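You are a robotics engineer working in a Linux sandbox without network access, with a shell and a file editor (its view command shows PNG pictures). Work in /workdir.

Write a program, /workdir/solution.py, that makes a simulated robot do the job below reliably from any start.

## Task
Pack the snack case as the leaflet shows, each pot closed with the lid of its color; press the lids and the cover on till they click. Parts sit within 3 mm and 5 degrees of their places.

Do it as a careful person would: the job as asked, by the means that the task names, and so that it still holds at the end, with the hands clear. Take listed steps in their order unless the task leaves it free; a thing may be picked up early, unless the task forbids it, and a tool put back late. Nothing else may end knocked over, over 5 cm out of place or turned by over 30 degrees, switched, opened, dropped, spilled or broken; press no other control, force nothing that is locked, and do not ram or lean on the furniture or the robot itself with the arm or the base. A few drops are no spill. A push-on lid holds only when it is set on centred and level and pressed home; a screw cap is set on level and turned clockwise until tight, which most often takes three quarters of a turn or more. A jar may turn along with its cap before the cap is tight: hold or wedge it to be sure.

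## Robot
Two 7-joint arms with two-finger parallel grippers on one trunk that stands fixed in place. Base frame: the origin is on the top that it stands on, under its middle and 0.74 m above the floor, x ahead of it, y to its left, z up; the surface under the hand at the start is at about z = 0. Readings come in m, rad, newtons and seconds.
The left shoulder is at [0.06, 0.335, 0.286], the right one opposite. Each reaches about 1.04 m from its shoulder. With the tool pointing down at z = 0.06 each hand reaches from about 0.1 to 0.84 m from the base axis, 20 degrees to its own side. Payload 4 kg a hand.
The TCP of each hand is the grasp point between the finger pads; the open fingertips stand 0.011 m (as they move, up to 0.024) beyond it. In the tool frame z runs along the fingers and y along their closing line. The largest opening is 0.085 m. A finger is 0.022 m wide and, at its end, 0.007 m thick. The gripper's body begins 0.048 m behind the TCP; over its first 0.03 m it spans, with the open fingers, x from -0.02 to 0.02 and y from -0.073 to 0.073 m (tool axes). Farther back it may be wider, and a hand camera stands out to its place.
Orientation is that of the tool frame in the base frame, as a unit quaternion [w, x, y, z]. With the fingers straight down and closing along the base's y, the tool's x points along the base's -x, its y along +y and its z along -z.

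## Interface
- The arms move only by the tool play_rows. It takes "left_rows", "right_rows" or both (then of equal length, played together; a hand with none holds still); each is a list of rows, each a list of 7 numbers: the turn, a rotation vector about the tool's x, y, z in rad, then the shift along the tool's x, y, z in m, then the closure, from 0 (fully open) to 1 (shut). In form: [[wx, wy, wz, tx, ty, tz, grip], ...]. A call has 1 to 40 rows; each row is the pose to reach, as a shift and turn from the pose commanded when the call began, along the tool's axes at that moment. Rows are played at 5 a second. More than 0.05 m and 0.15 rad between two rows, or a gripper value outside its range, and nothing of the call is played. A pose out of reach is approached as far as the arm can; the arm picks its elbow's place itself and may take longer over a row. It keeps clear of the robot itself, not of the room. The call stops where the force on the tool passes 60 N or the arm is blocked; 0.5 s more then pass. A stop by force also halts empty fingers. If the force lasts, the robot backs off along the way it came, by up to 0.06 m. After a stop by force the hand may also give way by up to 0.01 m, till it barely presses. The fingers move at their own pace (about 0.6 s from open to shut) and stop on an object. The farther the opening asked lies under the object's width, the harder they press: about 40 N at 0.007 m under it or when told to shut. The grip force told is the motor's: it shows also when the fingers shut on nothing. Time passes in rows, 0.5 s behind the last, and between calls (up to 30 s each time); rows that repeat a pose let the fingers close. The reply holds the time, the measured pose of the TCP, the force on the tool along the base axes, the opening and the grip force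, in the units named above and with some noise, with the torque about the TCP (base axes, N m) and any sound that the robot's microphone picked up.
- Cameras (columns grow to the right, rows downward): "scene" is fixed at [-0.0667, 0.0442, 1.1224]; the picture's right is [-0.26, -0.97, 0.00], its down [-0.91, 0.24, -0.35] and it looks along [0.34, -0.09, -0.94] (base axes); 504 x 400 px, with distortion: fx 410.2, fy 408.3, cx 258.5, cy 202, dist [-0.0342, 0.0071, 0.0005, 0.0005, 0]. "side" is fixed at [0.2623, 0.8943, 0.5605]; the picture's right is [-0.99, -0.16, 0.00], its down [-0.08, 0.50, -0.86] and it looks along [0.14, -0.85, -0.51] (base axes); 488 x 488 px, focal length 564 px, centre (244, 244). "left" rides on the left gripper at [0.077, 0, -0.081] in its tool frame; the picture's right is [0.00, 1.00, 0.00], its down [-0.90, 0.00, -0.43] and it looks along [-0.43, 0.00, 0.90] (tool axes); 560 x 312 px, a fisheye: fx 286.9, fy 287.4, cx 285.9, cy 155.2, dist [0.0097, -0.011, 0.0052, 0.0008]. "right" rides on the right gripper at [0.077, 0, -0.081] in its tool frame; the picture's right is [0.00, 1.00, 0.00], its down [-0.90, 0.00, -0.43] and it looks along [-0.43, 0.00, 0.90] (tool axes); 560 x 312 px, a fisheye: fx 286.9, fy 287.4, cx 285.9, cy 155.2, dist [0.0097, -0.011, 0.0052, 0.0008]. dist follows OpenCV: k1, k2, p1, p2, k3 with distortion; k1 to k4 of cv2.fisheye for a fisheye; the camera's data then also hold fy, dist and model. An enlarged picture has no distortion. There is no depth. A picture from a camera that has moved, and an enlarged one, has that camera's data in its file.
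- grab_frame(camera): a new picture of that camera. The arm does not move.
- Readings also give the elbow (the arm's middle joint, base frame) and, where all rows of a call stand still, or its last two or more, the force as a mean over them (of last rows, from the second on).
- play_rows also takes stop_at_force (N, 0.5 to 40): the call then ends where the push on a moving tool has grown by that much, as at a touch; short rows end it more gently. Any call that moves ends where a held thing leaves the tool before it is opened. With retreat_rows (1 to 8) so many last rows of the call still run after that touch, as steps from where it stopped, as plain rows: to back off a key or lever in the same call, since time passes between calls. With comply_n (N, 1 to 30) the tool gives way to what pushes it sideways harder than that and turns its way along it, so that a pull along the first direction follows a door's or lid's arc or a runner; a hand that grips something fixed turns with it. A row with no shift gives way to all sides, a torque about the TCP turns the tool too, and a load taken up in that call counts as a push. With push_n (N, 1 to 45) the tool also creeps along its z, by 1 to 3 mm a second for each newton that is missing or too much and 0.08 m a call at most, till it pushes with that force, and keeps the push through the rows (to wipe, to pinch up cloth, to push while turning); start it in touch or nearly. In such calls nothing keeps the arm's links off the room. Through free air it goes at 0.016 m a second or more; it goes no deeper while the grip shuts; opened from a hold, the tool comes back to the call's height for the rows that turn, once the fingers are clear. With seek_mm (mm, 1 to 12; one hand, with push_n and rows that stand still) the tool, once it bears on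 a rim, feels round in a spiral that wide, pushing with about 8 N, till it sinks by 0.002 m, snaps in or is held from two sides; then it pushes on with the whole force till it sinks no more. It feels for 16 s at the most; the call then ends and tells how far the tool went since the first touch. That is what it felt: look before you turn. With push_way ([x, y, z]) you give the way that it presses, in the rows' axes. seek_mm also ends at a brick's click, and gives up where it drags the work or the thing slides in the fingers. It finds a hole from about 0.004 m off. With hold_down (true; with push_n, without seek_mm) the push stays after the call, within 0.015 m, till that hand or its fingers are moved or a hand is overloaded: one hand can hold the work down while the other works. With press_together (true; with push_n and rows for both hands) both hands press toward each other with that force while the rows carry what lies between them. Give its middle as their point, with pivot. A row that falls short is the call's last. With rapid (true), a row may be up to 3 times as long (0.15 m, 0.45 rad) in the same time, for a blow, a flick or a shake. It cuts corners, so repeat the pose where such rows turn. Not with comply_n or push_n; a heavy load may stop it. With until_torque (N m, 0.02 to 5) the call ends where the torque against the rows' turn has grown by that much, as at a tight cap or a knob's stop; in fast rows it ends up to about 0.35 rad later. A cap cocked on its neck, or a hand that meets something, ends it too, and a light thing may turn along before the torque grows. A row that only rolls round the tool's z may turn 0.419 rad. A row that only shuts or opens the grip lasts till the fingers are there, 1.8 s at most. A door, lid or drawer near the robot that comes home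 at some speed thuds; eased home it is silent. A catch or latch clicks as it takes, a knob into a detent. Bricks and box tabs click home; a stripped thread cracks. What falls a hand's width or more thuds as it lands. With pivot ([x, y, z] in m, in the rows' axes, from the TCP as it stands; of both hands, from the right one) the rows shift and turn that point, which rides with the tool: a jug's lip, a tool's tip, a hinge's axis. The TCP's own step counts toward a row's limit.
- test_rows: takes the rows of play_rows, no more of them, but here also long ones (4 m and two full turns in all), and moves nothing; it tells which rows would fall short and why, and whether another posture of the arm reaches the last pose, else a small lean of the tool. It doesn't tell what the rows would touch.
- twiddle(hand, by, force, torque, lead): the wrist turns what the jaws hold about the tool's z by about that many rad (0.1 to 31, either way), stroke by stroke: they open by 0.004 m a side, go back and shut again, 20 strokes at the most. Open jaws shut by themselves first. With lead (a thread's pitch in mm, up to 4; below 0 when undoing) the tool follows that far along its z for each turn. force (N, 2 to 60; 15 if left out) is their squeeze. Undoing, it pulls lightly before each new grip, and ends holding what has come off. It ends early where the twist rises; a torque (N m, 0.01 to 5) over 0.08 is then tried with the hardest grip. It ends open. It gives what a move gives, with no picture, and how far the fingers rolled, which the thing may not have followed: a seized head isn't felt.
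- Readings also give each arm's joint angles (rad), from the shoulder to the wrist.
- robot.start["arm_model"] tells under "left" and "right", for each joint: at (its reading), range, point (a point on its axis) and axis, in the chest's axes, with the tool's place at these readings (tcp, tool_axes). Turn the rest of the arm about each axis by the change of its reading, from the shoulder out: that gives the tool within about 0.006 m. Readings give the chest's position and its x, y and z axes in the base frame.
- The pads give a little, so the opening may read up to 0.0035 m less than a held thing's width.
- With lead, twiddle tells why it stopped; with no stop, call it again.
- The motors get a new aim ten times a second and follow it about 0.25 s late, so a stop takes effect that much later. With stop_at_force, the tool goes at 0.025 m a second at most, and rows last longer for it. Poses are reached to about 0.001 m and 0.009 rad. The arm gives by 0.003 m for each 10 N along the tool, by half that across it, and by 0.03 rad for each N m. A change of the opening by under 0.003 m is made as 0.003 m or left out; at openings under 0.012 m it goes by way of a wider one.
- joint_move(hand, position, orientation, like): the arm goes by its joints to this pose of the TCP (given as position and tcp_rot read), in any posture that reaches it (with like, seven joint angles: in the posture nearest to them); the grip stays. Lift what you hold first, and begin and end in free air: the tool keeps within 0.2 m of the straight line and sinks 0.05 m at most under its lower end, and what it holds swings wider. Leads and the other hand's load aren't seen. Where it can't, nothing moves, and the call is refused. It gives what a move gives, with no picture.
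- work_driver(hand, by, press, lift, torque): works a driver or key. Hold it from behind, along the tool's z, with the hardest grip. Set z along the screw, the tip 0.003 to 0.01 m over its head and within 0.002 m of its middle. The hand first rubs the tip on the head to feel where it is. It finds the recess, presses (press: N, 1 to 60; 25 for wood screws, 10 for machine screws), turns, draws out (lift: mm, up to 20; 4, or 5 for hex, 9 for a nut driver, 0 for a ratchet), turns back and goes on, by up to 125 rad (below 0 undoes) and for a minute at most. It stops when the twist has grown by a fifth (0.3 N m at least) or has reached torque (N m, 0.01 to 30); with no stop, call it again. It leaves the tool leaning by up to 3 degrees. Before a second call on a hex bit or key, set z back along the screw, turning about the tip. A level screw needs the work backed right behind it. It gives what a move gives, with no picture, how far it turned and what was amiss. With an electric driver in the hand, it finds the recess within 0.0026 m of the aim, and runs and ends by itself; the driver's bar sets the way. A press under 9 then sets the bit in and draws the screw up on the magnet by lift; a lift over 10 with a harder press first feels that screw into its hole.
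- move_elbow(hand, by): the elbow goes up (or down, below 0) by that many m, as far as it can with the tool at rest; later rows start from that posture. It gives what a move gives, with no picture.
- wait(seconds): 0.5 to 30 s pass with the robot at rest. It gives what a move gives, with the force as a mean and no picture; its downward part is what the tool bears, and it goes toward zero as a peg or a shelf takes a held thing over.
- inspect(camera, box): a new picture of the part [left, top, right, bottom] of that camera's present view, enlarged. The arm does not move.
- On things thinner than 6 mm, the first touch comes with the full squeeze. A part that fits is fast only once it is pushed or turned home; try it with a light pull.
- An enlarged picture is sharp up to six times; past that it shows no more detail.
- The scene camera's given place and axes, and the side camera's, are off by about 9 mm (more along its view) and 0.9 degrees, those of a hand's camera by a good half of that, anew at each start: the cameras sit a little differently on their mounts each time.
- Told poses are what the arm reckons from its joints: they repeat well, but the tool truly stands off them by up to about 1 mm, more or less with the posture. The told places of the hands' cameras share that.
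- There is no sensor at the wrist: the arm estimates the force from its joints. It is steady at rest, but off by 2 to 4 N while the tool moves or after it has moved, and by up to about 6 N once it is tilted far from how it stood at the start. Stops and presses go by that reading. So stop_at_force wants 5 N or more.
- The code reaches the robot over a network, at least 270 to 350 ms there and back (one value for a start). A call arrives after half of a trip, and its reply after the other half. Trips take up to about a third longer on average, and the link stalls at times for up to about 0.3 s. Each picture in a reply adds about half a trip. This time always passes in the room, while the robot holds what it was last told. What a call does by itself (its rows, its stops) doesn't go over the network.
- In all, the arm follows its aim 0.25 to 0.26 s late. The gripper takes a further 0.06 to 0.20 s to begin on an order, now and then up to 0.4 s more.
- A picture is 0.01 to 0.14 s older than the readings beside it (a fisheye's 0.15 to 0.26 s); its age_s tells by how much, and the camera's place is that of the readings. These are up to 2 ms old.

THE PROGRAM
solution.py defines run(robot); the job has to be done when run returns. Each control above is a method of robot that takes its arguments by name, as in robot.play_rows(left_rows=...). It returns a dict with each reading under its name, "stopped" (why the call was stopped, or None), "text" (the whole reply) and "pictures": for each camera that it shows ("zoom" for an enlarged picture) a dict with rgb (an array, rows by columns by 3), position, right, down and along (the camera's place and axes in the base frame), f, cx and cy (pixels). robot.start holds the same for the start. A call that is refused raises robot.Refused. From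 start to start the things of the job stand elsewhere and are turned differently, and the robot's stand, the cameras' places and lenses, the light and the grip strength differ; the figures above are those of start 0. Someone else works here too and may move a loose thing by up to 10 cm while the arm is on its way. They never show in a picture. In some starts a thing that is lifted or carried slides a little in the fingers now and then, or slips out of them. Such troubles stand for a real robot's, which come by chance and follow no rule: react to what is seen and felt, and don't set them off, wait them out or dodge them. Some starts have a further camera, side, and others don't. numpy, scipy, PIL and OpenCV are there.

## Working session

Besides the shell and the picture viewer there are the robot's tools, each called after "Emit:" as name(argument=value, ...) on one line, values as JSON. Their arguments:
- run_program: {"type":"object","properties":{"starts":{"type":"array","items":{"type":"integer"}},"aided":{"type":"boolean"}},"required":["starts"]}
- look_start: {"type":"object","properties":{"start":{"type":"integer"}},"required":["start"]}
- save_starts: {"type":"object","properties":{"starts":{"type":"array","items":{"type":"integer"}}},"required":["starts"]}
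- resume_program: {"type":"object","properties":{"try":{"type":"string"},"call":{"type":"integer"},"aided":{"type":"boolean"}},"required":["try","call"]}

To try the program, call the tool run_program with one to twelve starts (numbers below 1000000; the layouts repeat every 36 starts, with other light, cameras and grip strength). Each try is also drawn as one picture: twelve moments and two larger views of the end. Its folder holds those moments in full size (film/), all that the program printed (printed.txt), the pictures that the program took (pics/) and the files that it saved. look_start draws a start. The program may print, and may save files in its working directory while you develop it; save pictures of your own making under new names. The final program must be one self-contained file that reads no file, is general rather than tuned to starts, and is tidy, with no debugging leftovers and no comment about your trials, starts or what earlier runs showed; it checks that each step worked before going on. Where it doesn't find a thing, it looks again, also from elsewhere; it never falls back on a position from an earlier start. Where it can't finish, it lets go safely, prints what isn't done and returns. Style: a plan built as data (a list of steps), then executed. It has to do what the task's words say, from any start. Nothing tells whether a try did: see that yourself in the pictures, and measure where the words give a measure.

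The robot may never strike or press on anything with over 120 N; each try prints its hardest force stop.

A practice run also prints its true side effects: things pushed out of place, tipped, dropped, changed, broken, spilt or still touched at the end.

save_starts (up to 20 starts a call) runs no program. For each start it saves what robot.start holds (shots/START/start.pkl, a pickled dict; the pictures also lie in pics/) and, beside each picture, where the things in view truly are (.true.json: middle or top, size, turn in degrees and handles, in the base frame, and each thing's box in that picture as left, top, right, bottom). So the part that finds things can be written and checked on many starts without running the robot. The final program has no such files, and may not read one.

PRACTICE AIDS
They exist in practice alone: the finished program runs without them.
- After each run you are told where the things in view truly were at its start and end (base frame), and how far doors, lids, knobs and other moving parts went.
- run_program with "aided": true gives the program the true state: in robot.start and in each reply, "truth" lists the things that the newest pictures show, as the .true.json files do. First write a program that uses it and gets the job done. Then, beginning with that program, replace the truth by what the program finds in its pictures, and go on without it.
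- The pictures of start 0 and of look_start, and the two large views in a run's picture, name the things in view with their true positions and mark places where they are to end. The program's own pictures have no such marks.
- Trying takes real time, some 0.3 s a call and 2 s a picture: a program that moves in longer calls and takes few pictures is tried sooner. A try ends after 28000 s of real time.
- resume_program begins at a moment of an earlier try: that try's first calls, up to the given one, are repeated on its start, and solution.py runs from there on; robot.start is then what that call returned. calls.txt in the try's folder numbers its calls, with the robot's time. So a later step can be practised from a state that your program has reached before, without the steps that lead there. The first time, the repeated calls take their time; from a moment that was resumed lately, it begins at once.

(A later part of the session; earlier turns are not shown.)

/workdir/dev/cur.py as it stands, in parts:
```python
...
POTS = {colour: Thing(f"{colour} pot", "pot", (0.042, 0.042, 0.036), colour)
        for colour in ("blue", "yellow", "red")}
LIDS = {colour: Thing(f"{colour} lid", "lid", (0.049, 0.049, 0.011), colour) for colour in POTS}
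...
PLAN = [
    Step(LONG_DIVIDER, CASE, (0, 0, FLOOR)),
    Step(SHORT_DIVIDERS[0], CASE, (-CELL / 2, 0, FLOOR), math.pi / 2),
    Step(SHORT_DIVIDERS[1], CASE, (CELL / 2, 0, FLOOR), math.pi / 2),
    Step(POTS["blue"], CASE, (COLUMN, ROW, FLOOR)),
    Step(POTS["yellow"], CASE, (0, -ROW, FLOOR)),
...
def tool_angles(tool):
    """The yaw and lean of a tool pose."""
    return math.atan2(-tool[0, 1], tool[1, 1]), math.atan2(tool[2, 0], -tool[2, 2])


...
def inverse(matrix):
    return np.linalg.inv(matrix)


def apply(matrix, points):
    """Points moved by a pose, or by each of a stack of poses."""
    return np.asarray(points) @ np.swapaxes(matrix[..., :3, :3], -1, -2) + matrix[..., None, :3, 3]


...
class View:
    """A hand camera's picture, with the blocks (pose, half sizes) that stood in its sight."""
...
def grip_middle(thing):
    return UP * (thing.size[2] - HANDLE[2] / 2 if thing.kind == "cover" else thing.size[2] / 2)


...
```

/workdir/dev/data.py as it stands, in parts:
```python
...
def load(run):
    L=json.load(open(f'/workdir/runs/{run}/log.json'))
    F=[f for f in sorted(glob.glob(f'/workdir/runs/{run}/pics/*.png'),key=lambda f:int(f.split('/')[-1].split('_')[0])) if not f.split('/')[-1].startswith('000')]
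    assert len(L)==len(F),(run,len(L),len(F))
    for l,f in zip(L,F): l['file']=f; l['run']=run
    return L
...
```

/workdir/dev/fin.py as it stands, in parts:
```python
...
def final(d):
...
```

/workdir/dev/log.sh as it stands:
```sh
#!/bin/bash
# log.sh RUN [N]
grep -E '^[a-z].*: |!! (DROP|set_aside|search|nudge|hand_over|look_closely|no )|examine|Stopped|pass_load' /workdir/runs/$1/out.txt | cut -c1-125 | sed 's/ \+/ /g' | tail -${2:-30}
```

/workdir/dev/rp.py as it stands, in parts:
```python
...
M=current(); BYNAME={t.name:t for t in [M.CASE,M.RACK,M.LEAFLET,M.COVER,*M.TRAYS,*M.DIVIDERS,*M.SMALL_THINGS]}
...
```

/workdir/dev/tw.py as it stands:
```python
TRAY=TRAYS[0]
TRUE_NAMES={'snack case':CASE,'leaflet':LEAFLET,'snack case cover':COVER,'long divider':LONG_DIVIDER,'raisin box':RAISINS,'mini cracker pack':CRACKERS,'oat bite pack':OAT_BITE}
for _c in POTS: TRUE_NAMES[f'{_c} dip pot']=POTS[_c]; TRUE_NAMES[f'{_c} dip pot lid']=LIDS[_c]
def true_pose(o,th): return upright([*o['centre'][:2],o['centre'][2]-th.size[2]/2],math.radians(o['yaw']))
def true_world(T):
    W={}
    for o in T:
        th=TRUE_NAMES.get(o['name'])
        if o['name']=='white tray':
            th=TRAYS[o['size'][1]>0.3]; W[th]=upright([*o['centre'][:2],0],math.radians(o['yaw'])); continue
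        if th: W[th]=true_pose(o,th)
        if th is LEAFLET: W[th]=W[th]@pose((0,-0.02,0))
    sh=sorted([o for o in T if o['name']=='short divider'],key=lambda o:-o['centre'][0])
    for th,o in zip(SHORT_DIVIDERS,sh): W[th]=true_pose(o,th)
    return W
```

```bash
cd /workdir/dev && cat > sc1.py <<'E'
from rp import *
from fin import final
rows={}
for d in sorted(glob.glob('/workdir/runs/052_*')):
    S=pickle.load(open(d+'/scan.pkl','rb')); last=final(d)
    print(os.path.basename(d))
    for st in M.PLAN[3:12]:
        th=st.thing
        seat=np.array(st.seat)+([s.seat for s in M.PLAN if s.thing is st.support] or [np.zeros(3)])[0]
        out=f'  {th.name:14s} end {1000*(last[th][0][:2,3]-seat[:2])}'
        for tag,name,hand,tool,bel,case,T,n in S['notes']:
            if name==th.name and bel is not None:
                W=M.true_world(T)
                tr=(M.inverse(W[M.CASE])@W[th])[:2,3]-seat[:2] if th in W and M.CASE in W else np.full(2,np.nan)
                y,l=M.tool_angles(M.inverse(case)@tool)
                out+=f' | {tag[:3]} {hand[0]} y{np.degrees(y):.0f} l{np.degrees(l):.0f} bel {1000*(bel[:2,3]-seat[:2])}'+(f' tr {1000*tr}' if tag=='check' else '')
        if th.kind!='lid': print(out)
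E
python3 sc1.py
```

```text
052_start122
  blue pot       end [-0.4 -0.4] | has r y-135 l5 bel [ 0.3 -0.6] | che r y-135 l5 bel [ 0.2 -0.5] tr [-0.4 -0.4]
  yellow pot     end [-0.  -0.6] | has r y60 l-0 bel [-0.  -0.2] | che r y60 l-0 bel [-0.5 -0.1] tr [-1.  -0.6]
  red pot        end [-0.6 -1.4] | has r y-45 l5 bel [-0.   0.6] | che r y-45 l5 bel [-0.5  0.5] tr [-0.6 -0.4]
  oat bite pack  end [ 0.6 -0.6] | has l y-180 l-5 bel [ 0.  -0.2] | che l y-180 l-5 bel [ 0.6 -0.6] tr [ 0.6 -0.6]
  cracker pack   end [ 0.  -0.4] | has r y0 l0 bel [-0.2 -0.2] | che r y0 l-0 bel [ 0. -0.] tr [ 0.  -0.4]
  raisin box     end [-0.6 -1.6] | has l y180 l0 bel [ 0.3 -0.4] | che l y-180 l0 bel [-0.8 -0.6] tr [-0.6 -1.6]
052_start124
  blue pot       end [ 0.  -0.7] | has l y-135 l5 bel [-0.5  0. ] | che l y-135 l5 bel [-0.6 -0.5] tr [ 0.1 -1.7]
  yellow pot     end [-0.2  0.3] | has r y-120 l0 bel [-0.   0.4] | che r y-120 l0 bel [-0.6  0.9] tr [-0.3  1.3]
  red pot        end [-0.7  1. ] | has l y-45 l5 bel [-0.8  0.4] | che l y-45 l5 bel [-1.4  0.3] tr [-0.7  1. ]
  oat bite pack  end [-1.2 -2.2] | has r y0 l0 bel [-0.3 -0.3] | che r y-0 l0 bel [-0.9 -1.1] tr [-1.2 -2.2]
  cracker pack   end [ 0.3 -1.3] | has l y-0 l-0 bel [ 0.3 -0.3] | che l y-0 l0 bel [ 0.3 -1.1] tr [ 0.3 -1.3]
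  raisin box     end [ 0.  -0.3] | has l y-180 l0 bel [-0.2 -0.3] | che l y-180 l0 bel [ 0.3 -0. ] tr [ 0.  -0.3]
052_start130
  blue pot       end [-0.1 -1. ] | has r y-135 l5 bel [-0.9  0. ] | che r y-135 l5 bel [-0.7 -0.1] tr [-0.8  0.4]
  yellow pot     end [-1.3 -0.6] | has r y60 l-0 bel [-0.1  0. ] | che r y60 l0 bel [-0.6 -0.3] tr [-0.6 -0.6]
  red pot        end [ 0.7 -0.8] | has l y-45 l5 bel [ 0.3 -0.2] | che l y-45 l5 bel [ 0.2 -0.4] tr [-0.  -1.2]
  oat bite pack  end [-0.6 -2.2] | has l y180 l-0 bel [-0.3 -0.3] | che l y180 l0 bel [-0.4 -1.3] tr [ 0.1 -0.8]
  cracker pack   end [-0.7  0.6] | has l y0 l-0 bel [0.  0.4] | che l y0 l-0 bel [-0.8  0.3] tr [-0.4  0.6]
  raisin box     end [-0.9  1. ] | has l y180 l-0 bel [-0.  -0.4] | che l y-180 l0 bel [-0.4  0.2] tr [ 0.8 -0.4]
052_start131
  blue pot       end [ 1.3 -0.8] | has l y-135 l5 bel [-0.4  0. ] | che l y-134 l5 bel [-0.5 -0. ] tr [ 0.3 -0.8]
  yellow pot     end [ 0.3 -0.6] | has r y60 l0 bel [0.2 0.3] | che r y60 l-0 bel [ 0.3 -0.2] tr [ 1.3 -0.6]
  red pot        end [0.1 0. ] | has l y-45 l5 bel [ 0.2 -0.6] | che l y-45 l5 bel [-0.2 -0.2] tr [ 1.1 -0. ]
  oat bite pack  end [ 0.9 -2. ] | has r y180 l0 bel [ 0.3 -0.1] | che r y180 l0 bel [ 0.2 -1.1] tr [ 0.9 -2. ]
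  cracker pack   end [ 0.7 -0.4] | has l y0 l0 bel [-0.7 -0.5] | che l y0 l0 bel [-0.5 -0.2] tr [ 0.7 -0.4]
  raisin box     end [ 0.7 -0.2] | has r y180 l0 bel [-0.1 -0.2] | che r y-180 l-0 bel [ 0.  -0.3] tr [ 0.7 -0.2]
052_start134
  blue pot       end [-1.4  0.6] | has l y-135 l5 bel [-0.8  0.1] | che l y-135 l5 bel [-0.7  0.4] tr [-0.4  1.6]
  yellow pot     end [-0.   0.4] | has l y-120 l-1 bel [-0.1  0.5] | che l y-120 l-1 bel [0.3 0.4] tr [1.  1.4]
  red pot        end [-0.6 -0.4] | has r y-45 l5 bel [-0.  -0.3] | che r y-45 l5 bel [-0.6 -0.2] tr [-0.6  0.6]
  oat bite pack  end [0.6 0.4] | has l y0 l-1 bel [0.1 0.1] | che l y0 l-1 bel [0.4 0.1] tr [1.6 1.4]
  cracker pack   end [0.  0.6] | has l y180 l-0 bel [0.  0.1] | che l y-180 l-0 bel [0.9 0.4] tr [1.  1.6]
  raisin box     end [-0.6 -0.6] | has l y-0 l0 bel [-0.1  0.3] | che l y-0 l0 bel [-0.3  0.1] tr [0.4 0.4]
052_start136
  blue pot       end [-0.7 -0.8] | has r y45 l-0 bel [ 0.5 -0.9] | che r y45 l0 bel [ 0.2 -1.4] tr [-0.7 -0.8]
  yellow pot     end [-1.7  0.4] | has r y45 l10 bel [-0. -0.] | che r y45 l10 bel [-0.5  0.4] tr [-0.7  0.4]
  red pot        end [-1.9 -1. ] | has l y-45 l5 bel [ 0.  -0.2] | che l y-45 l5 bel [-0.3 -0.4] tr [-0.9 -1. ]
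  oat bite pack  end [-0.1 -0. ] | has r y180 l10 bel [ 0.2 -0.8] | che r y180 l10 bel [0.2 0. ] tr [ 0.9 -0. ]
  cracker pack   end [-0.3  0.6] | has r y180 l0 bel [-0.   0.3] | che r y180 l0 bel [0.2 0.2] tr [-0.3  0.6]
  raisin box     end [-0.3 -1.2] | has l y-180 l0 bel [ 0.5 -0.2] | che l y-180 l0 bel [-0.  -0.6] tr [-0.3 -1.2]
052_start137
  blue pot       end [0.6 0.6] | has r y-135 l5 bel [ 0.  -0.5] | che r y-135 l5 bel [ 0.7 -0.6] tr [-0.4 -0.4]
  yellow pot     end [1.  0.4] | has r y-120 l0 bel [-0.  -0.2] | che r y-120 l-0 bel [-0.2  0.5] tr [-1.   1.4]
  red pot        end [0.4 1.6] | has r y-45 l5 bel [0.8 0.3] | che r y-46 l5 bel [0.9 0.6] tr [0.4 1.6]
  oat bite pack  end [-0.4 -0.6] | has l y-180 l-1 bel [0.  0.2] | che l y-180 l-1 bel [ 0.4 -0.6] tr [-0.4 -0.6]
  cracker pack   end [-1.   0.6] | has l y180 l10 bel [-0.3  0.1] | che l y180 l10 bel [0.3 0.2] tr [-1.   0.6]
  raisin box     end [-0.6  0.4] | has l y180 l0 bel [-0.3  0.3] | che l y180 l-0 bel [-0.1 -0. ] tr [-0.6  0.4]
052_start138
  blue pot       end [2.3 0.2] | has r y-135 l13 bel [-0.1 -0.2] | che r y-135 l13 bel [1.1 0.2] tr [2.3 0.2]
  yellow pot     end [0.8 0.1] | has r y-120 l0 bel [0.5 0. ] | che r y-120 l0 bel [ 0.1 -0.1] tr [0.9 1.1]
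  red pot        end [0.2 0.2] | has l y-45 l5 bel [-0.2 -0.1] | che l y-45 l5 bel [-0.2 -0.1] tr [0.3 1.2]
  oat bite pack  end [-0.3 -1.2] | has l y-180 l-0 bel [0.2 0. ] | che l y180 l-0 bel [-0.1 -0.9] tr [-0.3 -1.2]
  cracker pack   end [1.3 0.7] | has r y0 l0 bel [-0.2 -0. ] | che r y-0 l0 bel [-0.2 -0. ] tr [1.3 0.7]
  raisin box     end [-1.1  1.7] | has r y0 l5 bel [-0.5  0.3] | che r y-0 l5 bel [-1.6  0.1] tr [-1.2  0.7]
052_start139
  blue pot       end [-0.4 -0.4] | has r y-135 l5 bel [-0.2 -0. ] | che r y-135 l5 bel [-0.4  0.2] tr [-0.4  0.6]
  yellow pot     end [-1.   0.4] | has l y-120 l0 bel [-0.6  0.5] | che l y-120 l-0 bel [-0.5  0.2] tr [-1.   0.4]
  red pot        end [-0.6  0.6] | has r y-45 l5 bel [-0.4  0.6] | che r y-45 l5 bel [-0.5  0.7] tr [-0.6  0.6]
  oat bite pack  end [-0.4  1.4] | has r y180 l-0 bel [-0.4 -0.2] | che r y180 l-0 bel [-0.5  1. ] tr [-0.4  1.4]
  cracker pack   end [0.  0.6] | has l y-180 l-0 bel [-0.2 -0.3] | che l y-180 l-0 bel [ 0.3 -0.1] tr [0.  0.6]
  raisin box     end [-0.6  0.4] | has r y0 l0 bel [0.2 0.1] | che r y0 l0 bel [ 0.3 -0.1] tr [-0.6  0.4]
052_start142
  blue pot       end [-0.2  0.2] | has l y-135 l3 bel [0.1 0.4] | che l y-135 l3 bel [0.7 0.5] tr [-0.2  0.2]
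  yellow pot     end [-1.7 -1. ] | has l y-120 l0 bel [-0.1 -0.2] | che l y-120 l1 bel [-0.2 -0.2] tr [-0.7 -0.9]
  red pot        end [-1.1 -1.7] | has l y-45 l5 bel [-0.2  0.1] | che l y-45 l5 bel [-0.3  0.3] tr [-0.3  0.4]
  oat bite pack  end [-0.6 -1.5] | has l y0 l-0 bel [-0.5 -0.8] | che l y0 l-0 bel [-0.1 -1.1] tr [-0.6 -1.5]
  cracker pack   end [-0.2 -0.2] | has r y-180 l0 bel [0.2 0.2] | che r y-180 l0 bel [0.3 0.3] tr [-0.2 -0.2]
  raisin box     end [-0.8 -0.3] | has r y180 l5 bel [-0.3  0.5] | che r y180 l5 bel [-0.8  0.3] tr [-0.8 -0.3]
052_start143
  blue pot       end [0.6 0.6] | has r y-135 l5 bel [-0.   0.1] | che r y-135 l5 bel [0.2 0.4] tr [0.6 0.6]
  yellow pot     end [ 1.  -0.6] | has l y-120 l0 bel [0.5 0.1] | che l y-120 l-0 bel [0.2 0.2] tr [-0.   0.4]
  red pot        end [-0.6 -0.4] | has l y-45 l5 bel [ 0.  -0.3] | che l y-45 l5 bel [-0.3 -0.1] tr [0.4 0.6]
  oat bite pack  end [ 0.6 -2.6] | has l y180 l-0 bel [-0.  -0.7] | che l y-180 l0 bel [ 1.2 -1.8] tr [ 0.6 -1.6]
  cracker pack   end [-1.   0.6] | has l y-0 l-0 bel [-0.1  0.8] | che l y-0 l0 bel [-0.8  1.3] tr [-1.   1.6]
  raisin box     end [-0.6 -0.6] | has r y0 l-0 bel [-0.4  0.1] | che r y0 l-0 bel [-0.6 -0.2] tr [-0.6  0.4]
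052_start145
  blue pot       end [ 0.3 -0.6] | has r y-135 l5 bel [-0.3 -0.1] | che r y-135 l5 bel [-0.4 -0. ] tr [ 0.3 -0.6]
  yellow pot     end [ 0.4 -0.6] | has l y-120 l0 bel [0.  0.2] | che l y-120 l0 bel [ 0.1 -0.1] tr [ 0.4 -0.6]
  red pot        end [ 0.9 -0.1] | has r y-45 l5 bel [0.3 0.1] | che r y-45 l5 bel [0.3 0.3] tr [0.9 0.9]
  oat bite pack  end [ 0.1 -0.8] | has r y180 l0 bel [-0.4 -0.8] | che r y180 l0 bel [-0.7 -2.3] tr [-0.8 -2.8] | has l y-180 l0 bel [0.3 0.3] | che l y-180 l0 bel [ 0.4 -0.8] tr [ 0.1 -0.8]
  cracker pack   end [-0.4  0.6] | has l y0 l-0 bel [0.1 0. ] | che l y0 l0 bel [-0.5  0.1] tr [-0.4  0.6]
  raisin box     end [-0.3  0.6] | has l y180 l-0 bel [ 0.1 -0.2] | che l y-180 l-0 bel [-0.   0.5] tr [0.7 0.6]
```

```bash
cd /workdir/dev && cat > sc2.py <<'E'
from rp import *
for d in sorted(glob.glob('/workdir/runs/052_*')):
    S=pickle.load(open(d+'/scan.pkl','rb')); L=pickle.load(open(d+'/rec.pkl','rb'))
    for th in (M.OAT_BITE,M.RAISINS):
      out=os.path.basename(d)+' '+th.name[:3]
      seat=[s.seat for s in M.PLAN if s.thing is th][0]
      for tag,name,hand,tool,bel,case,T,n in S['notes']:
        if name==th.name and bel is not None:
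            W=M.true_world(T); o=[o for o in T if M.TRUE_NAMES.get(o['name']) is th]
            tr=(M.inverse(W[M.CASE])@W[th])[:3,3]-seat if th in W and M.CASE in W else np.full(2,np.nan)
            out+=f' | {tag[:3]} n{n} bel {1000*(bel[:3,3]-seat)} tr {1000*tr} tilt {o[0]["tilt"] if o else None}'
      print(out)
E
python3 sc2.py; grep -n "def release" -A22 ../src/c_arm.py; grep -n "def settle" -A16 ../src/c_arm.py; grep -n "STYLES = " -B22 -A12 ../src/*.py
```

```text
052_start122 oat | has n346 bel [ 0.  -0.2  0.5] tr [0.6 0.4 0. ] tilt 1 | che n349 bel [ 0.6 -0.6  0. ] tr [ 0.6 -0.6  0. ] tilt 0
052_start122 rai | has n391 bel [ 0.3 -0.4  0.2] tr [ 0.4 -0.6  0. ] tilt 0 | che n394 bel [-0.8 -0.6  0. ] tr [-0.6 -1.6  0. ] tilt 0
052_start124 oat | has n346 bel [-0.3 -0.3  0.2] tr [-1.3 -1.2  0. ] tilt 0 | che n349 bel [-0.9 -1.1  0. ] tr [-1.2 -2.2  0. ] tilt 0
052_start124 rai | has n393 bel [-0.2 -0.3  0.4] tr [ 1.  -0.2  0. ] tilt 0 | che n396 bel [ 0.3 -0.   0. ] tr [ 0.  -0.3  0. ] tilt 0
052_start130 oat | has n394 bel [-0.3 -0.3  0.8] tr [0.  1.2 0. ] tilt 0 | che n397 bel [-0.4 -1.3  0. ] tr [ 0.1 -0.8  0. ] tilt 0
052_start130 rai | has n439 bel [-0.  -0.4 -0.1] tr [0.7 0.6 0. ] tilt 0 | che n442 bel [-0.4  0.2  0. ] tr [ 0.8 -0.4  0. ] tilt 0
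052_start131 oat | has n321 bel [ 0.3 -0.1 -0. ] tr [ 0.9 -1.   0. ] tilt 0 | che n324 bel [ 0.2 -1.1  0. ] tr [ 0.9 -2.   0. ] tilt 0
052_start131 rai | has n371 bel [-0.1 -0.2 -0.1] tr [-0.3 -0.2  0. ] tilt 0 | che n374 bel [ 0.  -0.3  0. ] tr [ 0.7 -0.2  0. ] tilt 0
052_start134 oat | has n351 bel [0.1 0.1 1. ] tr [-0.4  1.4  0. ] tilt 0 | che n354 bel [0.4 0.1 0. ] tr [1.6 1.4 0. ] tilt 0
052_start134 rai | has n397 bel [-0.1  0.3  0.1] tr [0.4 0.4 0. ] tilt 0 | che n400 bel [-0.3  0.1  0. ] tr [0.4 0.4 0. ] tilt 0
052_start136 oat | has n298 bel [ 0.2 -0.8  0.7] tr [-0.1  1.   0. ] tilt 0 | che n301 bel [0.2 0.  0. ] tr [ 0.9 -0.   0. ] tilt 0
052_start136 rai | has n419 bel [ 0.5 -0.2  0. ] tr [-0.3 -0.2  0. ] tilt 0 | che n422 bel [-0.  -0.6  0. ] tr [-0.3 -1.2  0. ] tilt 0
052_start137 oat | has n353 bel [0.  0.2 0.4] tr [0.6 0.4 0. ] tilt 0 | che n356 bel [ 0.4 -0.6  0. ] tr [-0.4 -0.6  0. ] tilt 0
052_start137 rai | has n410 bel [-0.3  0.3 -0.3] tr [-0.6 -0.6  0. ] tilt 0 | che n413 bel [-0.1 -0.   0. ] tr [-0.6  0.4  0. ] tilt 0
052_start138 oat | has n330 bel [ 0.2  0.  -0. ] tr [ 0.8 -0.3  0. ] tilt 0 | che n333 bel [-0.1 -0.9  0. ] tr [-0.3 -1.2  0. ] tilt 0
052_start138 rai | has n375 bel [-0.5  0.3 -0.1] tr [-0.1  1.6  0. ] tilt 0 | che n378 bel [-1.6  0.1  0. ] tr [-1.2  0.7  0. ] tilt 0
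052_start139 oat | has n325 bel [-0.4 -0.2  0.2] tr [-1.4  0.4  0. ] tilt 0 | che n328 bel [-0.5  1.   0. ] tr [-0.4  1.4  0. ] tilt 0
052_start139 rai | has n374 bel [0.2 0.1 0.2] tr [0.4 0.4 0. ] tilt 0 | che n377 bel [ 0.3 -0.1  0. ] tr [-0.6  0.4  0. ] tilt 0
052_start142 oat | has n384 bel [-0.5 -0.8  0.6] tr [-0.8  0.5  0. ] tilt 0 | che n387 bel [-0.1 -1.1  0. ] tr [-0.6 -1.5  0. ] tilt 0
052_start142 rai | has n429 bel [-0.3  0.5  0.2] tr [-0.8 -0.3  0. ] tilt 0 | che n432 bel [-0.8  0.3  0. ] tr [-0.8 -0.3  0. ] tilt 0
052_start143 oat | has n318 bel [-0.  -0.7 -0. ] tr [0.6 0.4 0. ] tilt 0 | che n321 bel [ 1.2 -1.8  0. ] tr [ 0.6 -1.6  0. ] tilt 0
052_start143 rai | has n372 bel [-0.4  0.1  0.8] tr [0.4 0.4 0. ] tilt 0 | che n375 bel [-0.6 -0.2  0. ] tr [-0.6  0.4  0. ] tilt 0
052_start145 oat | has n362 bel [-0.4 -0.8  0.1] tr [ 0.1 -0.8  0. ] tilt 0 | che n365 bel [-0.7 -2.3  0. ] tr [-0.8 -2.8  0. ] tilt 0 | has n390 bel [ 0.3  0.3 -0. ] tr [ 0.1 -0.8  0. ] tilt 0 | che n393 bel [ 0.4 -0.8  0. ] tr [ 0.1 -0.8  0. ] tilt 0
052_start145 rai | has n437 bel [ 0.1 -0.2 -0. ] tr [ 0.8 -0.4  0. ] tilt 0 | che n440 bel [-0.   0.5  0. ] tr [0.7 0.6 0. ] tilt 0
371:    def release(self, gap):
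372-        self.load = None
373-        self.set_opening(self.span + 2 * gap)
374-
375-
376-def paced(path, step, turn, eased=False):
377-    """Rows along a path that lie at most `step` and `turn` apart."""
378-    path = np.asarray(path)
379-    turns = Rotation.from_matrix(np.swapaxes(path[:-1, :3, :3], 1, 2) @ path[1:, :3, :3]).as_rotvec()
380-    shifts = np.diff(path[:, :3, 3], axis=0)
381-    efforts = np.maximum(np.linalg.norm(shifts, axis=1) / step, np.linalg.norm(turns, axis=1) / turn)
382-    marks = np.r_[0, np.cumsum(efforts + 1e-9)]
383-    paces = np.ones(math.ceil(marks[-1]))
384-    if eased:
385-        paces = np.r_[0.3, 0.7, paces[1:], 0.7, 0.3]
386-    rows = []
387-    for mark in np.cumsum(paces) / paces.sum() * marks[-1]:
388-        leg = min(np.searchsorted(marks, mark) - 1, len(shifts) - 1)
389-        share = (mark - marks[leg]) / (marks[leg + 1] - marks[leg])
390-        rows.append(shifted(path[leg] @ pose(turn=turns[leg] * share), shifts[leg] * share))
391-    return rows
392-
393-
346:    def settle(self, goal):
347-        """Take up what the joints left of the way to the goal."""
348-        for _ in range(3):
349-            if same_pose(self.tool, goal, 0.0004, 0.004):
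350-                break
351-            self.play(paced([self.tool, goal], 0.01, 0.05) + [goal])
352-
353-    def set_opening(self, opening):
354-        self.opening = opening
355-        self.play([self.tool] * 2)
356-
357-    def clasp(self, thing, grip):
358-        """Close the fingers on a thing, and open them again unless they hold it; tells whether they do."""
359-        opening = self.opening
360-        self.load, self.grip, self.trail = thing, flattened(thing, grip), [self.tool]
361-        self.grip[1, 3] -= apply(self.grip, [grip_middle(thing)])[0, 1]
362-        self.span = width_in(thing, self.grip)
../src/d_grasp.py-2-# Choosing a grip
../src/d_grasp.py-3-# ---------------------------------------------------------------------------------
../src/d_grasp.py-4-
../src/d_grasp.py-5-HOVER = 0.075        # a hand looks at a thing from this far over its grip
../src/d_grasp.py-6-LEANS = np.radians(np.arange(-35, 50, 5))
../src/d_grasp.py-7-SIGHT_LINE = np.linspace((0.027, 0, -0.055, 0), (0.077, 0, -0.081 - HOVER, 0), 8)    # to the hovering camera
../src/d_grasp.py-8-TIGHT_GAP = 0.001    # between a finger and a thing, where there is no more room
../src/d_grasp.py-9-AWKWARD = 6.0        # a grasp that costs more serves only to set a thing aside
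../src/d_grasp.py-10-
../src/d_grasp.py-11-
../src/d_grasp.py-12-@dataclass(frozen=True)
../src/d_grasp.py-13-class Style:
../src/d_grasp.py-14-    """How a kind of thing is handled."""
../src/d_grasp.py-15-    depths: dict        # heights of the fingertips over its underside, each with a cost
../src/d_grasp.py-16-    gaps: tuple         # open on each side of it: to take it; to leave it, or where room is short
../src/d_grasp.py-17-    squeeze: float      # opening asked under its width
../src/d_grasp.py-18-    lean_cost: float
../src/d_grasp.py-19-    carry: float        # height of its underside on the way
../src/d_grasp.py-20-    clear: float        # this far over its seat, it touches nothing
../src/d_grasp.py-21-    watched: bool = False   # the other hand's camera has to see it in the fingers
../src/d_grasp.py-22-
../src/d_grasp.py-23-
../src/d_grasp.py:24:STYLES = {
../src/d_grasp.py-25-    "divider": Style({0.018: 0, 0.022: 0.4}, (0.008, 0.005), 0.008, 1.0, 0.095, 0.056, watched=True),
../src/d_grasp.py-26-    "pot": Style({0.012: 0, 0.015: 0.4, 0.018: 0.8, 0.022: 1.2}, (0.004, 0.002), 0.0065, 4.0, 0.074, 0.006),
../src/d_grasp.py-27-    "lid": Style({0.0015: 0, 0.0077: 2.0}, (0.004, 0.002), 0.008, 8.0, 0.095, 0.012),
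../src/d_grasp.py-28-    "pack": Style({0.004: 0, 0.007: 0.4, 0.01: 0.8, 0.013: 1.2, 0.016: 1.6}, (0.004, 0.002), 0.006, 4.0, 0.074, 0.006),
../src/d_grasp.py-29-    "cover": Style({0.014: 0}, (0.008, 0.005), 0.008, 8.0, 0.090, 0.015, watched=True),
../src/d_grasp.py-30-}
../src/d_grasp.py-31-
../src/d_grasp.py-32-
../src/d_grasp.py-33-@dataclass
../src/d_grasp.py-34-class Grasp:
../src/d_grasp.py-35-    hand: str
../src/d_grasp.py-36-    grip: np.ndarray    # the thing's pose in the tool frame
```

```bash
cd /workdir/dev && cat > sc3.py <<'E'
from rp import *
for d in sorted(glob.glob('/workdir/runs/052_*'))[:12:2]:
    S=pickle.load(open(d+'/scan.pkl','rb')); L=pickle.load(open(d+'/rec.pkl','rb'))
    for th in (M.OAT_BITE,M.RAISINS):
      seat=np.array([s.seat for s in M.PLAN if s.thing is th][0])
      for tag,name,hand,tool,bel,case,T,n in S['notes']:
        if name==th.name and tag=='has_settled':
            print(os.path.basename(d),th.name,hand)
            for i in range(n-4,n+3):
                nm,k,r=L[i]
                if nm!='play_rows': continue
                p=(M.inverse(case)@np.r_[r[hand+'_position'],1])[:3]-seat
                print('   ',i,1000*p,case[:3,:3].T@np.array(r[hand+'_wrist_force']),round(1000*r[hand+'_grip_width'],1),r[hand+'_gripper_force'],r['stopped'])
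E
python3 sc3.py
```

```text
052_start122 oat bite pack left
    342 [ 1.9  0.5 41.2] [-2.3 -0.3 -0.4] 28.1 12.7 stopped in row 3 (left hand): the force on the tool changed by as much as was asked; the commanded pose now lies on the row's line, as far along as the tool got
    344 [ 1.3 -1.5 41.6] [-1.9 -0.1 -0.7] 28.1 12.3 None
    345 [ 1.4 -1.3 41.6] [-1.8  0.1 -1.3] 28.1 13.2 None
    346 [ 2.1 -1.1 41.7] [-1.7 -0.1 -1.2] 28.1 12.7 None
    347 [ 2.1 -1.  41.7] [-1.7  0.  -1.1] 34.0 0.0 None
    348 [  2.3  -0.1 117.2] [-2.3 -0.4 -2.5] 34.0 0.0 None
052_start122 raisin box left
    387 [ 0.1  0.6 36.1] [-0.7 -0.6 -0.8] 35.2 18.3 stopped in row 3 (left hand): the force on the tool changed by as much as was asked; the commanded pose now lies on the row's line, as far along as the tool got
    389 [ 0.4 -0.5 36.3] [-0.9 -0.9 -0.7] 35.2 18.0 None
    390 [ 0.4 -0.5 36.3] [-0.8 -0.7 -0.9] 35.2 17.8 None
    391 [ 0.4 -0.5 36.3] [-0.8 -0.8 -0.8] 35.2 18.3 None
    392 [ 0.1 -0.4 36.8] [-0.9 -0.4 -1.8] 40.5 0.0 None
    393 [  0.1  -0.9 112.1] [-2.7  0.9 -1.8] 40.5 0.0 None
052_start130 oat bite pack left
    390 [-0.7  0.  37.5] [-1.4  1.3  0.5] 27.6 14.4 stopped in row 3 (left hand): the force on the tool changed by as much as was asked; the commanded pose now lies on the row's line, as far along as the tool got
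    392 [-0.3 -1.4 37.4] [-1.6  0.8  0.1] 27.6 14.0 None
    393 [-0.2 -1.5 37.4] [-1.6  0.9  0.1] 27.6 14.3 None
    394 [-0.5 -1.4 38.3] [-1.4  0.7 -1.3] 27.6 13.9 None
    395 [-0.6 -1.5 38.3] [-1.4  0.7 -0.9] 33.9 0.1 None
    396 [ -0.2  -1.8 113.7] [-2.   1.9  0.9] 33.9 0.0 None
052_start130 raisin box left
    435 [ 0.8  0.2 36.3] [-2.1  1.5 -0.3] 35.1 21.5 stopped in row 3 (left hand): the force on the tool changed by as much as was asked; the commanded pose now lies on the row's line, as far along as the tool got
    437 [ 0.4 -0.4 36. ] [-2.1  1.2 -0.5] 35.1 22.0 None
    438 [ 0.3 -0.3 37.2] [-1.6  1.4 -0.5] 35.1 21.3 None
    439 [ 0.6 -0.3 36.2] [-0.7  2.1 -0.1] 35.1 21.3 None
    440 [ 0.6 -0.3 36.2] [-0.7  1.8 -0.6] 40.5 0.2 None
    441 [ -0.1  -0.8 111.4] [ 0.2  0.8 -0.4] 40.5 0.1 None
052_start134 oat bite pack left
    347 [-0.5  0.1 37.1] [-0.7 -0.2  1.1] 28.1 16.5 stopped in row 3 (left hand): the force on the tool changed by as much as was asked; the commanded pose now lies on the row's line, as far along as the tool got
    349 [ 0.2 -0.6 37.2] [-1.1  0.2  0.7] 28.1 17.0 None
    350 [ 0.9  0.4 37.1] [-0.7  0.2  0.5] 28.1 16.5 None
    351 [ 0.6  0.5 38.1] [-0.2  0.   0. ] 28.1 16.7 None
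    352 [ 0.6  0.5 38. ] [-0.4  0.1  0.3] 33.8 0.0 None
    353 [ -0.4   0.3 113.2] [ 1.  -1.1  0.1] 33.8 0.1 None
052_start134 raisin box left
    393 [-0.8 -0.  36.4] [-0.1 -0.   1. ] 35.3 18.8 stopped in row 3 (left hand): the force on the tool changed by as much as was asked; the commanded pose now lies on the row's line, as far along as the tool got
    395 [-0.7  0.3 36.6] [-0.   0.2  1.1] 35.3 18.7 None
    396 [-1.   0.3 36.6] [-0.3 -0.2  0.6] 35.3 18.6 None
    397 [-0.7  0.3 36.5] [-0.1  0.3  0.5] 35.3 18.8 None
    398 [-0.7  0.3 36.5] [-0.3  0.4  0.6] 40.3 0.2 None
    399 [ -0.7  -0.3 112. ] [ 0.4  0.  -1.2] 40.3 0.0 None
052_start137 oat bite pack left
    349 [ 0.8  0.  36.5] [-1.5 -1.3  4.4] 28.0 14.4 None
    351 [ 0.7 -0.2 36.5] [-0.4 -1.3  3.5] 28.0 14.3 None
    352 [ 0.7  0.  36.6] [ 0.1 -1.   2.9] 28.0 15.2 None
    353 [ 0.7 -0.8 36.9] [ 0.5 -0.5  3.3] 28.0 14.3 None
    354 [-0.2 -1.  34.9] [ 1.1 -0.  -0.1] 34.3 0.2 None
    355 [ -0.7  -1.6 109.3] [ 0.3  0.2 -0.8] 34.3 0.0 None
052_start137 raisin box left
    406 [-0.1 -0.8 36.1] [ 0.6 -0.9 -0.6] 35.3 18.1 stopped in row 3 (left hand): the force on the tool changed by as much as was asked; the commanded pose now lies on the row's line, as far along as the tool got
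    408 [-0.2  0.3 35.8] [ 0.9 -1.1  0.1] 35.3 18.2 None
    409 [-0.2  0.2 37.1] [-0.3 -0.3  0. ] 35.3 18.0 None
    410 [-0.2  0.4 35.8] [ 0.4 -0.5 -0.4] 35.3 17.7 None
    411 [-0.3  0.4 35.8] [ 0.4 -0.5 -0.5] 40.3 0.0 None
    412 [ -0.1   1.1 111.7] [ 0.6 -1.1 -0.6] 40.3 0.0 None
052_start139 oat bite pack right
    321 [ 0.3 -0.2 37.7] [ 2.3 -0.8  1.6] 27.5 19.4 stopped in row 3 (right hand): the force on the tool changed by as much as was asked; the commanded pose now lies on the row's line, as far along as the tool got
    323 [ 0.4  0.  37.9] [0.4 1.1 1.3] 27.5 19.9 None
    324 [ 0.4 -0.2 37.9] [0.5 1.  1.2] 27.5 19.7 None
    325 [ 0.3 -0.2 37.9] [0.6 1.1 1.2] 27.5 19.3 None
    326 [ 0.4 -0.2 37.8] [-0.7 -0.7  0.5] 33.7 0.1 None
    327 [  0.2  -0.2 113.4] [ 0.4 -0.4 -0.5] 33.7 0.0 None
052_start139 raisin box right
    370 [-0.2  0.1 42.1] [-2.   0.   0.3] 35.3 25.9 None
    371 [-0.3  0.3 36.6] [ 0.3 -0.5  1.2] 35.3 25.7 stopped in row 3 (right hand): the force on the tool changed by as much as was asked; the commanded pose now lies on the row's line, as far along as the tool got
    373 [ 0.   0.4 36.8] [ 0.5 -1.7  0.9] 35.3 25.5 None
    374 [ 0.   0.3 36.8] [ 0.6 -1.5  1.1] 35.3 26.2 None
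    375 [ 0.   0.3 36.7] [ 0.5 -1.7  0.6] 40.3 0.1 None
    376 [  0.4   0.5 112.2] [ 0.2  0.9 -0.4] 40.3 0.0 None
052_start143 oat bite pack left
    314 [ 1.6  0.2 37.1] [ 0.1 -0.2  3.9] 28.0 11.3 None
    316 [ 1.7 -0.1 37.1] [-0.2  1.2  5. ] 28.0 11.3 None
    317 [ 1.3 -1.9 37.1] [-1.2  1.7  3.2] 28.0 11.5 None
    318 [ 1.7 -1.7 37.1] [-0.7  0.5  3.5] 28.0 11.8 None
    319 [ 1.5 -1.7 35.8] [-0.7  0.9  0.4] 34.4 0.1 None
    320 [  1.2  -1.1 110.2] [ 0.1 -0.2 -1.7] 34.4 0.1 None
052_start143 raisin box right
    368 [ 0.8  0.3 36.7] [1.4 1.2 3.1] 35.2 15.2 stopped in row 3 (right hand): the force on the tool changed by as much as was asked; the commanded pose now lies on the row's line, as far along as the tool got
    370 [-0.5 -0.3 36.7] [1.7 0.6 1.7] 35.2 14.7 None
    371 [-0.3  0.9 36.6] [ 2.2 -0.1  2.3] 35.2 15.0 None
    372 [-0.8  0.5 37.5] [2.2 0.3 1.2] 35.2 14.3 None
    373 [-0.9  0.5 37.5] [2.1 0.4 1.6] 40.4 0.1 None
    374 [ -0.9  -0.1 113.1] [ 3.3  0.8 -1.1] 40.8 0.0 None
```

```bash
cd /workdir/dev && cat > sc4.py <<'E'
from rp import *
from fin import final
np.set_printoptions(precision=2)
R={}
for d in sorted(glob.glob('/workdir/runs/052_*')):
    S=pickle.load(open(d+'/scan.pkl','rb')); N=S['notes']
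    for i,(tag,name,hand,tool,bel,case,T,n) in enumerate(N):
        th=BYNAME[name]
        if tag=='has_settled' and th.kind in('pot','pack') and N[i+1][0]=='check':
            seat=np.array([s.seat for s in M.PLAN if s.thing is th][0])
            t=M.inverse(case)@tool; grip=M.inverse(t)@bel
            off=M.apply(grip,[M.grip_middle(th)])[0,1]
            W=M.true_world(N[i+1][6]); tr=(M.inverse(W[M.CASE])@W[th])[:3,3]-seat
            ck=N[i+1][4][:3,3]-seat; b=bel[:3,3]-seat
            y=t[:3,1]; x=np.cross(y,[0,0,-1])
            R.setdefault(name if th.kind=='pack' else 'pot',[]).append(1000*np.array([off,tr@y,ck@y,b@y,tr@x,ck@x,b@x]))
for k,v in R.items():
    v=np.array(v); print(k,len(v)); 
    if k!='pot': print(v.T)
    rms=lambda a:round(float(np.sqrt(np.mean(a**2))),2)
    print(' off rms',rms(v[:,0]),'true y rms',rms(v[:,1]),'without corr',rms(v[:,1]+v[:,0]),'half',rms(v[:,1]+v[:,0]/2),'| tr-check y',rms(v[:,1]-v[:,2]),'| x: true',rms(v[:,4]),'mean',v[:,4].mean().round(2),'tr-check',rms(v[:,4]-v[:,5]),(v[:,4]-v[:,5]).mean().round(2))
E
python3 sc4.py
```

```text
pot 36
 off rms 0.2 true y rms 0.83 without corr 0.84 half 0.83 | tr-check y 0.72 | x: true 0.8 mean 0.29 tr-check 0.57 0.14
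oat bite pack 13
[[-0.88  1.11 -1.32 -1.37 -0.14  0.21 -0.7  -1.    0.15  1.11 -0.99 -1.63 -0.91]
 [ 0.6  -2.18  0.82  2.02  1.4   0.02  0.6   1.2  -1.4  -1.48  1.6   2.85  0.82]
 [ 0.59 -1.14  1.26  1.11  0.14 -0.01  0.58  0.94 -1.   -1.1   1.83  2.34  0.76]
 [ 0.17 -0.29  0.29  0.06  0.1   0.8  -0.19 -0.04  0.17 -0.77  0.72  0.77 -0.34]
 [ 0.6   1.24  0.09  0.87 -1.6   0.91 -0.4  -0.31 -0.4   0.59  0.6  -0.84  0.08]
 [ 0.62  0.87 -0.42  0.15 -0.44  0.2   0.38 -0.1  -0.48  0.09  1.2  -0.66  0.4 ]
 [ 0.04  0.26 -0.34  0.33 -0.09  0.21  0.03  0.2  -0.35  0.52 -0.03 -0.43  0.28]]
 off rms 1.0 true y rms 1.5 without corr 0.74 half 1.07 | tr-check y 0.58 | x: true 0.78 mean 0.11 tr-check 0.57 -0.03
cracker pack 12
[[-0.28 -0.27 -0.06  0.09  0.06 -0.05  0.24 -0.13  0.7   0.03 -0.09  0.08]
 [-0.4  -1.29  0.61 -0.41 -1.6  -0.61 -0.6   0.69 -0.6   0.2   1.6   0.61]
 [-0.03 -1.06  0.29 -0.19 -0.44 -0.25 -0.2  -0.02  0.1  -0.26  1.34  0.15]
 [-0.21 -0.25  0.43 -0.53 -0.15 -0.34 -0.09 -0.02  0.27 -0.2   0.79  0.04]
 [ 0.   -0.27  0.43 -0.7   1.   -0.29 -1.   -1.3   0.   -0.2   1.    0.43]
 [-0.   -0.31  0.76  0.5   0.92  0.22  0.32  0.18  0.29  0.27  0.76  0.54]
 [ 0.21 -0.28 -0.04  0.73  0.05 -0.   -0.27  0.16 -0.16  0.17  0.09 -0.11]]
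 off rms 0.25 true y rms 0.89 without corr 0.88 half 0.88 | tr-check y 0.54 | x: true 0.69 mean -0.07 tr-check 0.71 -0.45
raisin box 12
[[-0.08 -0.08 -0.07 -0.18  0.05 -0.12  0.08 -0.06 -0.28 -0.14 -0.4   0.14]
 [ 1.6   0.3   0.4   0.21  0.4   1.2  -0.4   0.71  0.4   0.31  0.4  -0.6 ]
 [ 0.58  0.01 -0.15  0.26  0.11  0.64  0.    0.1  -0.14 -0.34 -0.17 -0.45]
 [ 0.44  0.25  0.45  0.25  0.33  0.16 -0.28  0.34  0.07 -0.47  0.09  0.21]
 [-0.6   0.04  0.78  0.68 -0.4  -0.35 -0.6   1.2   0.6  -0.79  0.6   0.74]
 [-0.79  0.25 -0.38  0.02  0.27 -0.05 -0.12  1.64 -0.27 -0.82  0.58 -0.01]
 [ 0.34 -0.21 -0.02 -0.07  0.1   0.53 -0.32  0.52 -0.21 -0.31  0.38  0.05]]
 off rms 0.17 true y rms 0.7 without corr 0.62 half 0.66 | tr-check y 0.53 | x: true 0.67 mean 0.16 tr-check 0.59 0.13
```

```bash
cd /workdir/dev && cat > sc5.py <<'E'
from rp import *
from fin import final
np.set_printoptions(precision=1)
D=[];E=[]
for d in sorted(glob.glob('/workdir/runs/052_*')):
    S=pickle.load(open(d+'/scan.pkl','rb')); N=S['notes']; last=final(d); W=S['world']; C=W['snack case']
    out=os.path.basename(d)
    V=[]
    for hand,v,T in S['views']:
        o=M.View.__new__(M.View); o.__dict__.update(v); o.rgb=np.float32(o.rgb); V.append((hand,o))
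    for c in M.POTS:
        seat=np.array([s.seat for s in M.PLAN if s.thing is M.POTS[c]][0])
        b=1000*((M.inverse(C)@W[c+' lid'])[:2,3]-seat[:2])
        p=[1000*(n[4][:2,3]-seat[:2]) for n in N if n[1]==c+' pot' and n[0]=='check'][-1]
        tp=1000*(last[M.POTS[c]][0][:2,3]-seat[:2]); tl=1000*(last[M.LIDS[c]][0][:2,3]-seat[:2])
        out+=f' | {c[0]} pot {p} lid {b} true {tp} {tl}'
        D.append(np.r_[p,b,(tp+tl)/2])
    print(out)
D=np.array(D); rms=lambda a:np.sqrt(np.mean(a**2)).round(2)
print('pot->lid',rms(D[:,2:4]-D[:,:2]),'true-pot',rms(D[:,4:]-D[:,:2]),'true-lid',rms(D[:,4:]-D[:,2:4]),'true',rms(D[:,4:]))
E
python3 sc5.py; cat ends051.txt | head -30; bash log.sh '051_start137' 30
```

```text
052_start122 | b pot [ 0.2 -0.5] lid [ 0.1 -0.9] true [-0.4 -0.4] [-0.4 -0.4] | y pot [-0.5 -0.1] lid [-0.8 -0.8] true [-0.  -0.6] [-0.  -0.6] | r pot [-0.5  0.5] lid [-1.5 -0.6] true [-0.6 -1.4] [-0.6 -1.4]
052_start124 | b pot [-0.6 -0.5] lid [-0.3  0.3] true [ 0.  -0.7] [ 0.  -0.7] | y pot [-0.6  0.9] lid [-0.5  0. ] true [-0.2  0.3] [-0.2  0.3] | r pot [-1.4  0.3] lid [-1.2  0.4] true [-0.7  1. ] [-0.7  1. ]
052_start130 | b pot [-0.7 -0.1] lid [-0.9 -0.7] true [-0.1 -1. ] [-0.1 -1. ] | y pot [-0.6 -0.3] lid [-1.1 -0.7] true [-1.3 -0.6] [-1.3 -0.6] | r pot [ 0.2 -0.4] lid [ 0.2 -1.9] true [ 0.7 -0.8] [ 0.7 -0.8]
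052_start131 | b pot [-0.5 -0. ] lid [-0.2 -0.5] true [ 1.3 -0.8] [ 1.3 -0.8] | y pot [ 0.3 -0.2] lid [-0.4 -0.7] true [ 0.3 -0.6] [ 0.3 -0.6] | r pot [-0.2 -0.2] lid [-0.9 -0.7] true [0.1 0. ] [0.1 0. ]
052_start134 | b pot [-0.7  0.4] lid [-1.   0.3] true [-1.4  0.6] [-1.4  0.6] | y pot [0.3 0.4] lid [0.1 0.4] true [-0.   0.4] [-0.   0.4] | r pot [-0.6 -0.2] lid [-0.4 -0.7] true [-0.6 -0.4] [-0.6 -0.4]
052_start136 | b pot [ 0.2 -1.4] lid [ 0.1 -1.2] true [-0.7 -0.8] [-0.7 -0.8] | y pot [-0.5  0.4] lid [-0.7  0.1] true [-1.7  0.4] [-1.7  0.4] | r pot [-0.3 -0.4] lid [-1.1 -0.1] true [-1.9 -1. ] [-1.9 -1. ]
052_start137 | b pot [ 0.7 -0.6] lid [ 1.1 -0.1] true [0.6 0.6] [0.6 0.6] | y pot [-0.2  0.5] lid [ 1.5 -0.7] true [1.  0.4] [1.  0.4] | r pot [0.9 0.6] lid [0.5 0.9] true [0.4 1.6] [0.4 1.6]
052_start138 | b pot [1.1 0.2] lid [1.1 0.2] true [2.3 0.2] [2.3 0.2] | y pot [ 0.1 -0.1] lid [ 0.1 -0.6] true [0.8 0.1] [0.8 0.1] | r pot [-0.2 -0.1] lid [-0.8 -1. ] true [0.2 0.2] [0.2 0.2]
052_start139 | b pot [-0.4  0.2] lid [-0.6 -0.2] true [-0.4 -0.4] [-0.4 -0.4] | y pot [-0.5  0.2] lid [-1.4 -0.2] true [-1.   0.4] [-1.   0.4] | r pot [-0.5  0.7] lid [-0.1 -0. ] true [-0.6  0.6] [-0.6  0.6]
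052_start142 | b pot [0.7 0.5] lid [0.2 0.6] true [-0.2  0.2] [-0.2  0.2] | y pot [-0.2 -0.2] lid [-0.9 -1.3] true [-1.7 -1. ] [-1.7 -1. ] | r pot [-0.3  0.3] lid [-0.3 -1. ] true [-1.1 -1.7] [-1.1 -1.7]
052_start143 | b pot [0.2 0.4] lid [0.7 1. ] true [0.6 0.6] [0.6 0.6] | y pot [0.2 0.2] lid [ 0.8 -0.3] true [ 1.  -0.6] [ 1.  -0.6] | r pot [-0.3 -0.1] lid [-0.2  0. ] true [-0.6 -0.4] [-0.6 -0.4]
052_start145 | b pot [-0.4 -0. ] lid [-0.2 -0.1] true [ 0.3 -0.6] [ 0.3 -0.6] | y pot [ 0.1 -0.1] lid [-0.2 -0.5] true [ 0.4 -0.6] [ 0.4 -0.6] | r pot [0.3 0.3] lid [ 0.4 -0.3] true [ 0.9 -0.1] [ 0.9 -0.1]
pot->lid 0.58 true-pot 0.72 true-lid 0.62 true 0.83
134 355 12 -89 | 355 12 356 -28 354 52 | 394 94 315 13 397 -66 | 312 93 -89 396 12 -90 314 -67 -89
135 351 -96 -93 | 351 -96 349 -136 353 -56 | 395 -17 310 -94 387 -177 | 315 -14 -93 392 -98 -93 305 -174 -93
136 303 -139 -89 | 302 -139 303 -178 302 -98 | 340 -57 261 -139 346 -217 | 261 -59 -88 342 -136 -88 264 -220 -88
137 355 -90 -90 | 356 -90 356 -131 356 -50 | 394 -10 314 -90 398 -172 | 315 -10 -89 397 -90 -90 314 -171 -90
138 369 -85 -84 | 370 -85 373 -126 366 -45 | 402 -1 329 -89 417 -161 | 322 -8 -84 409 -81 -84 336 -169 -85
139 295 -43 -90 | 295 -43 295 -83 295 -3 | 334 37 255 -44 337 -123 | 255 38 -90 336 -44 -90 253 -124 -90
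140 328 -97 -91.5 | 328 -97 327 -137 329 -58 | 370 -17 288 -95 366 -179 | 289 -15 -91 368 -99 -92 284 -177 -91
141 309 -37 -92 | 310 -37 309 -76 311 3 | 353 42 269 -36 347 -118 | 272 45 -91 350 -37 -91 266 -116 -92
142 373 117 -96 | 373 117 369 77 378 157 | 421 194 334 121 406 34 | 342 201 -96 413 112 -96 323 40 -96
143 356 -90 -90 | 356 -90 356 -130 356 -50 | 396 -8 316 -90 396 -169 | 316 -9 -90 396 -90 -90 316 -172 -90
144 359 -89 -87 | 359 -89 361 -129 357 -49 | 395 -6 319 -91 404 -167 | 314 -10 -87 400 -87 -87 322 -172 -87
145 362 -99 -92.4 | 362 -99 360 -139 363 -59 | 405 -20 321 -97 398 -182 | 324 -16 -92 402 -100 -92 316 -178 -92grep: /workdir/runs/051_start137/out.txt: No such file or directory
```

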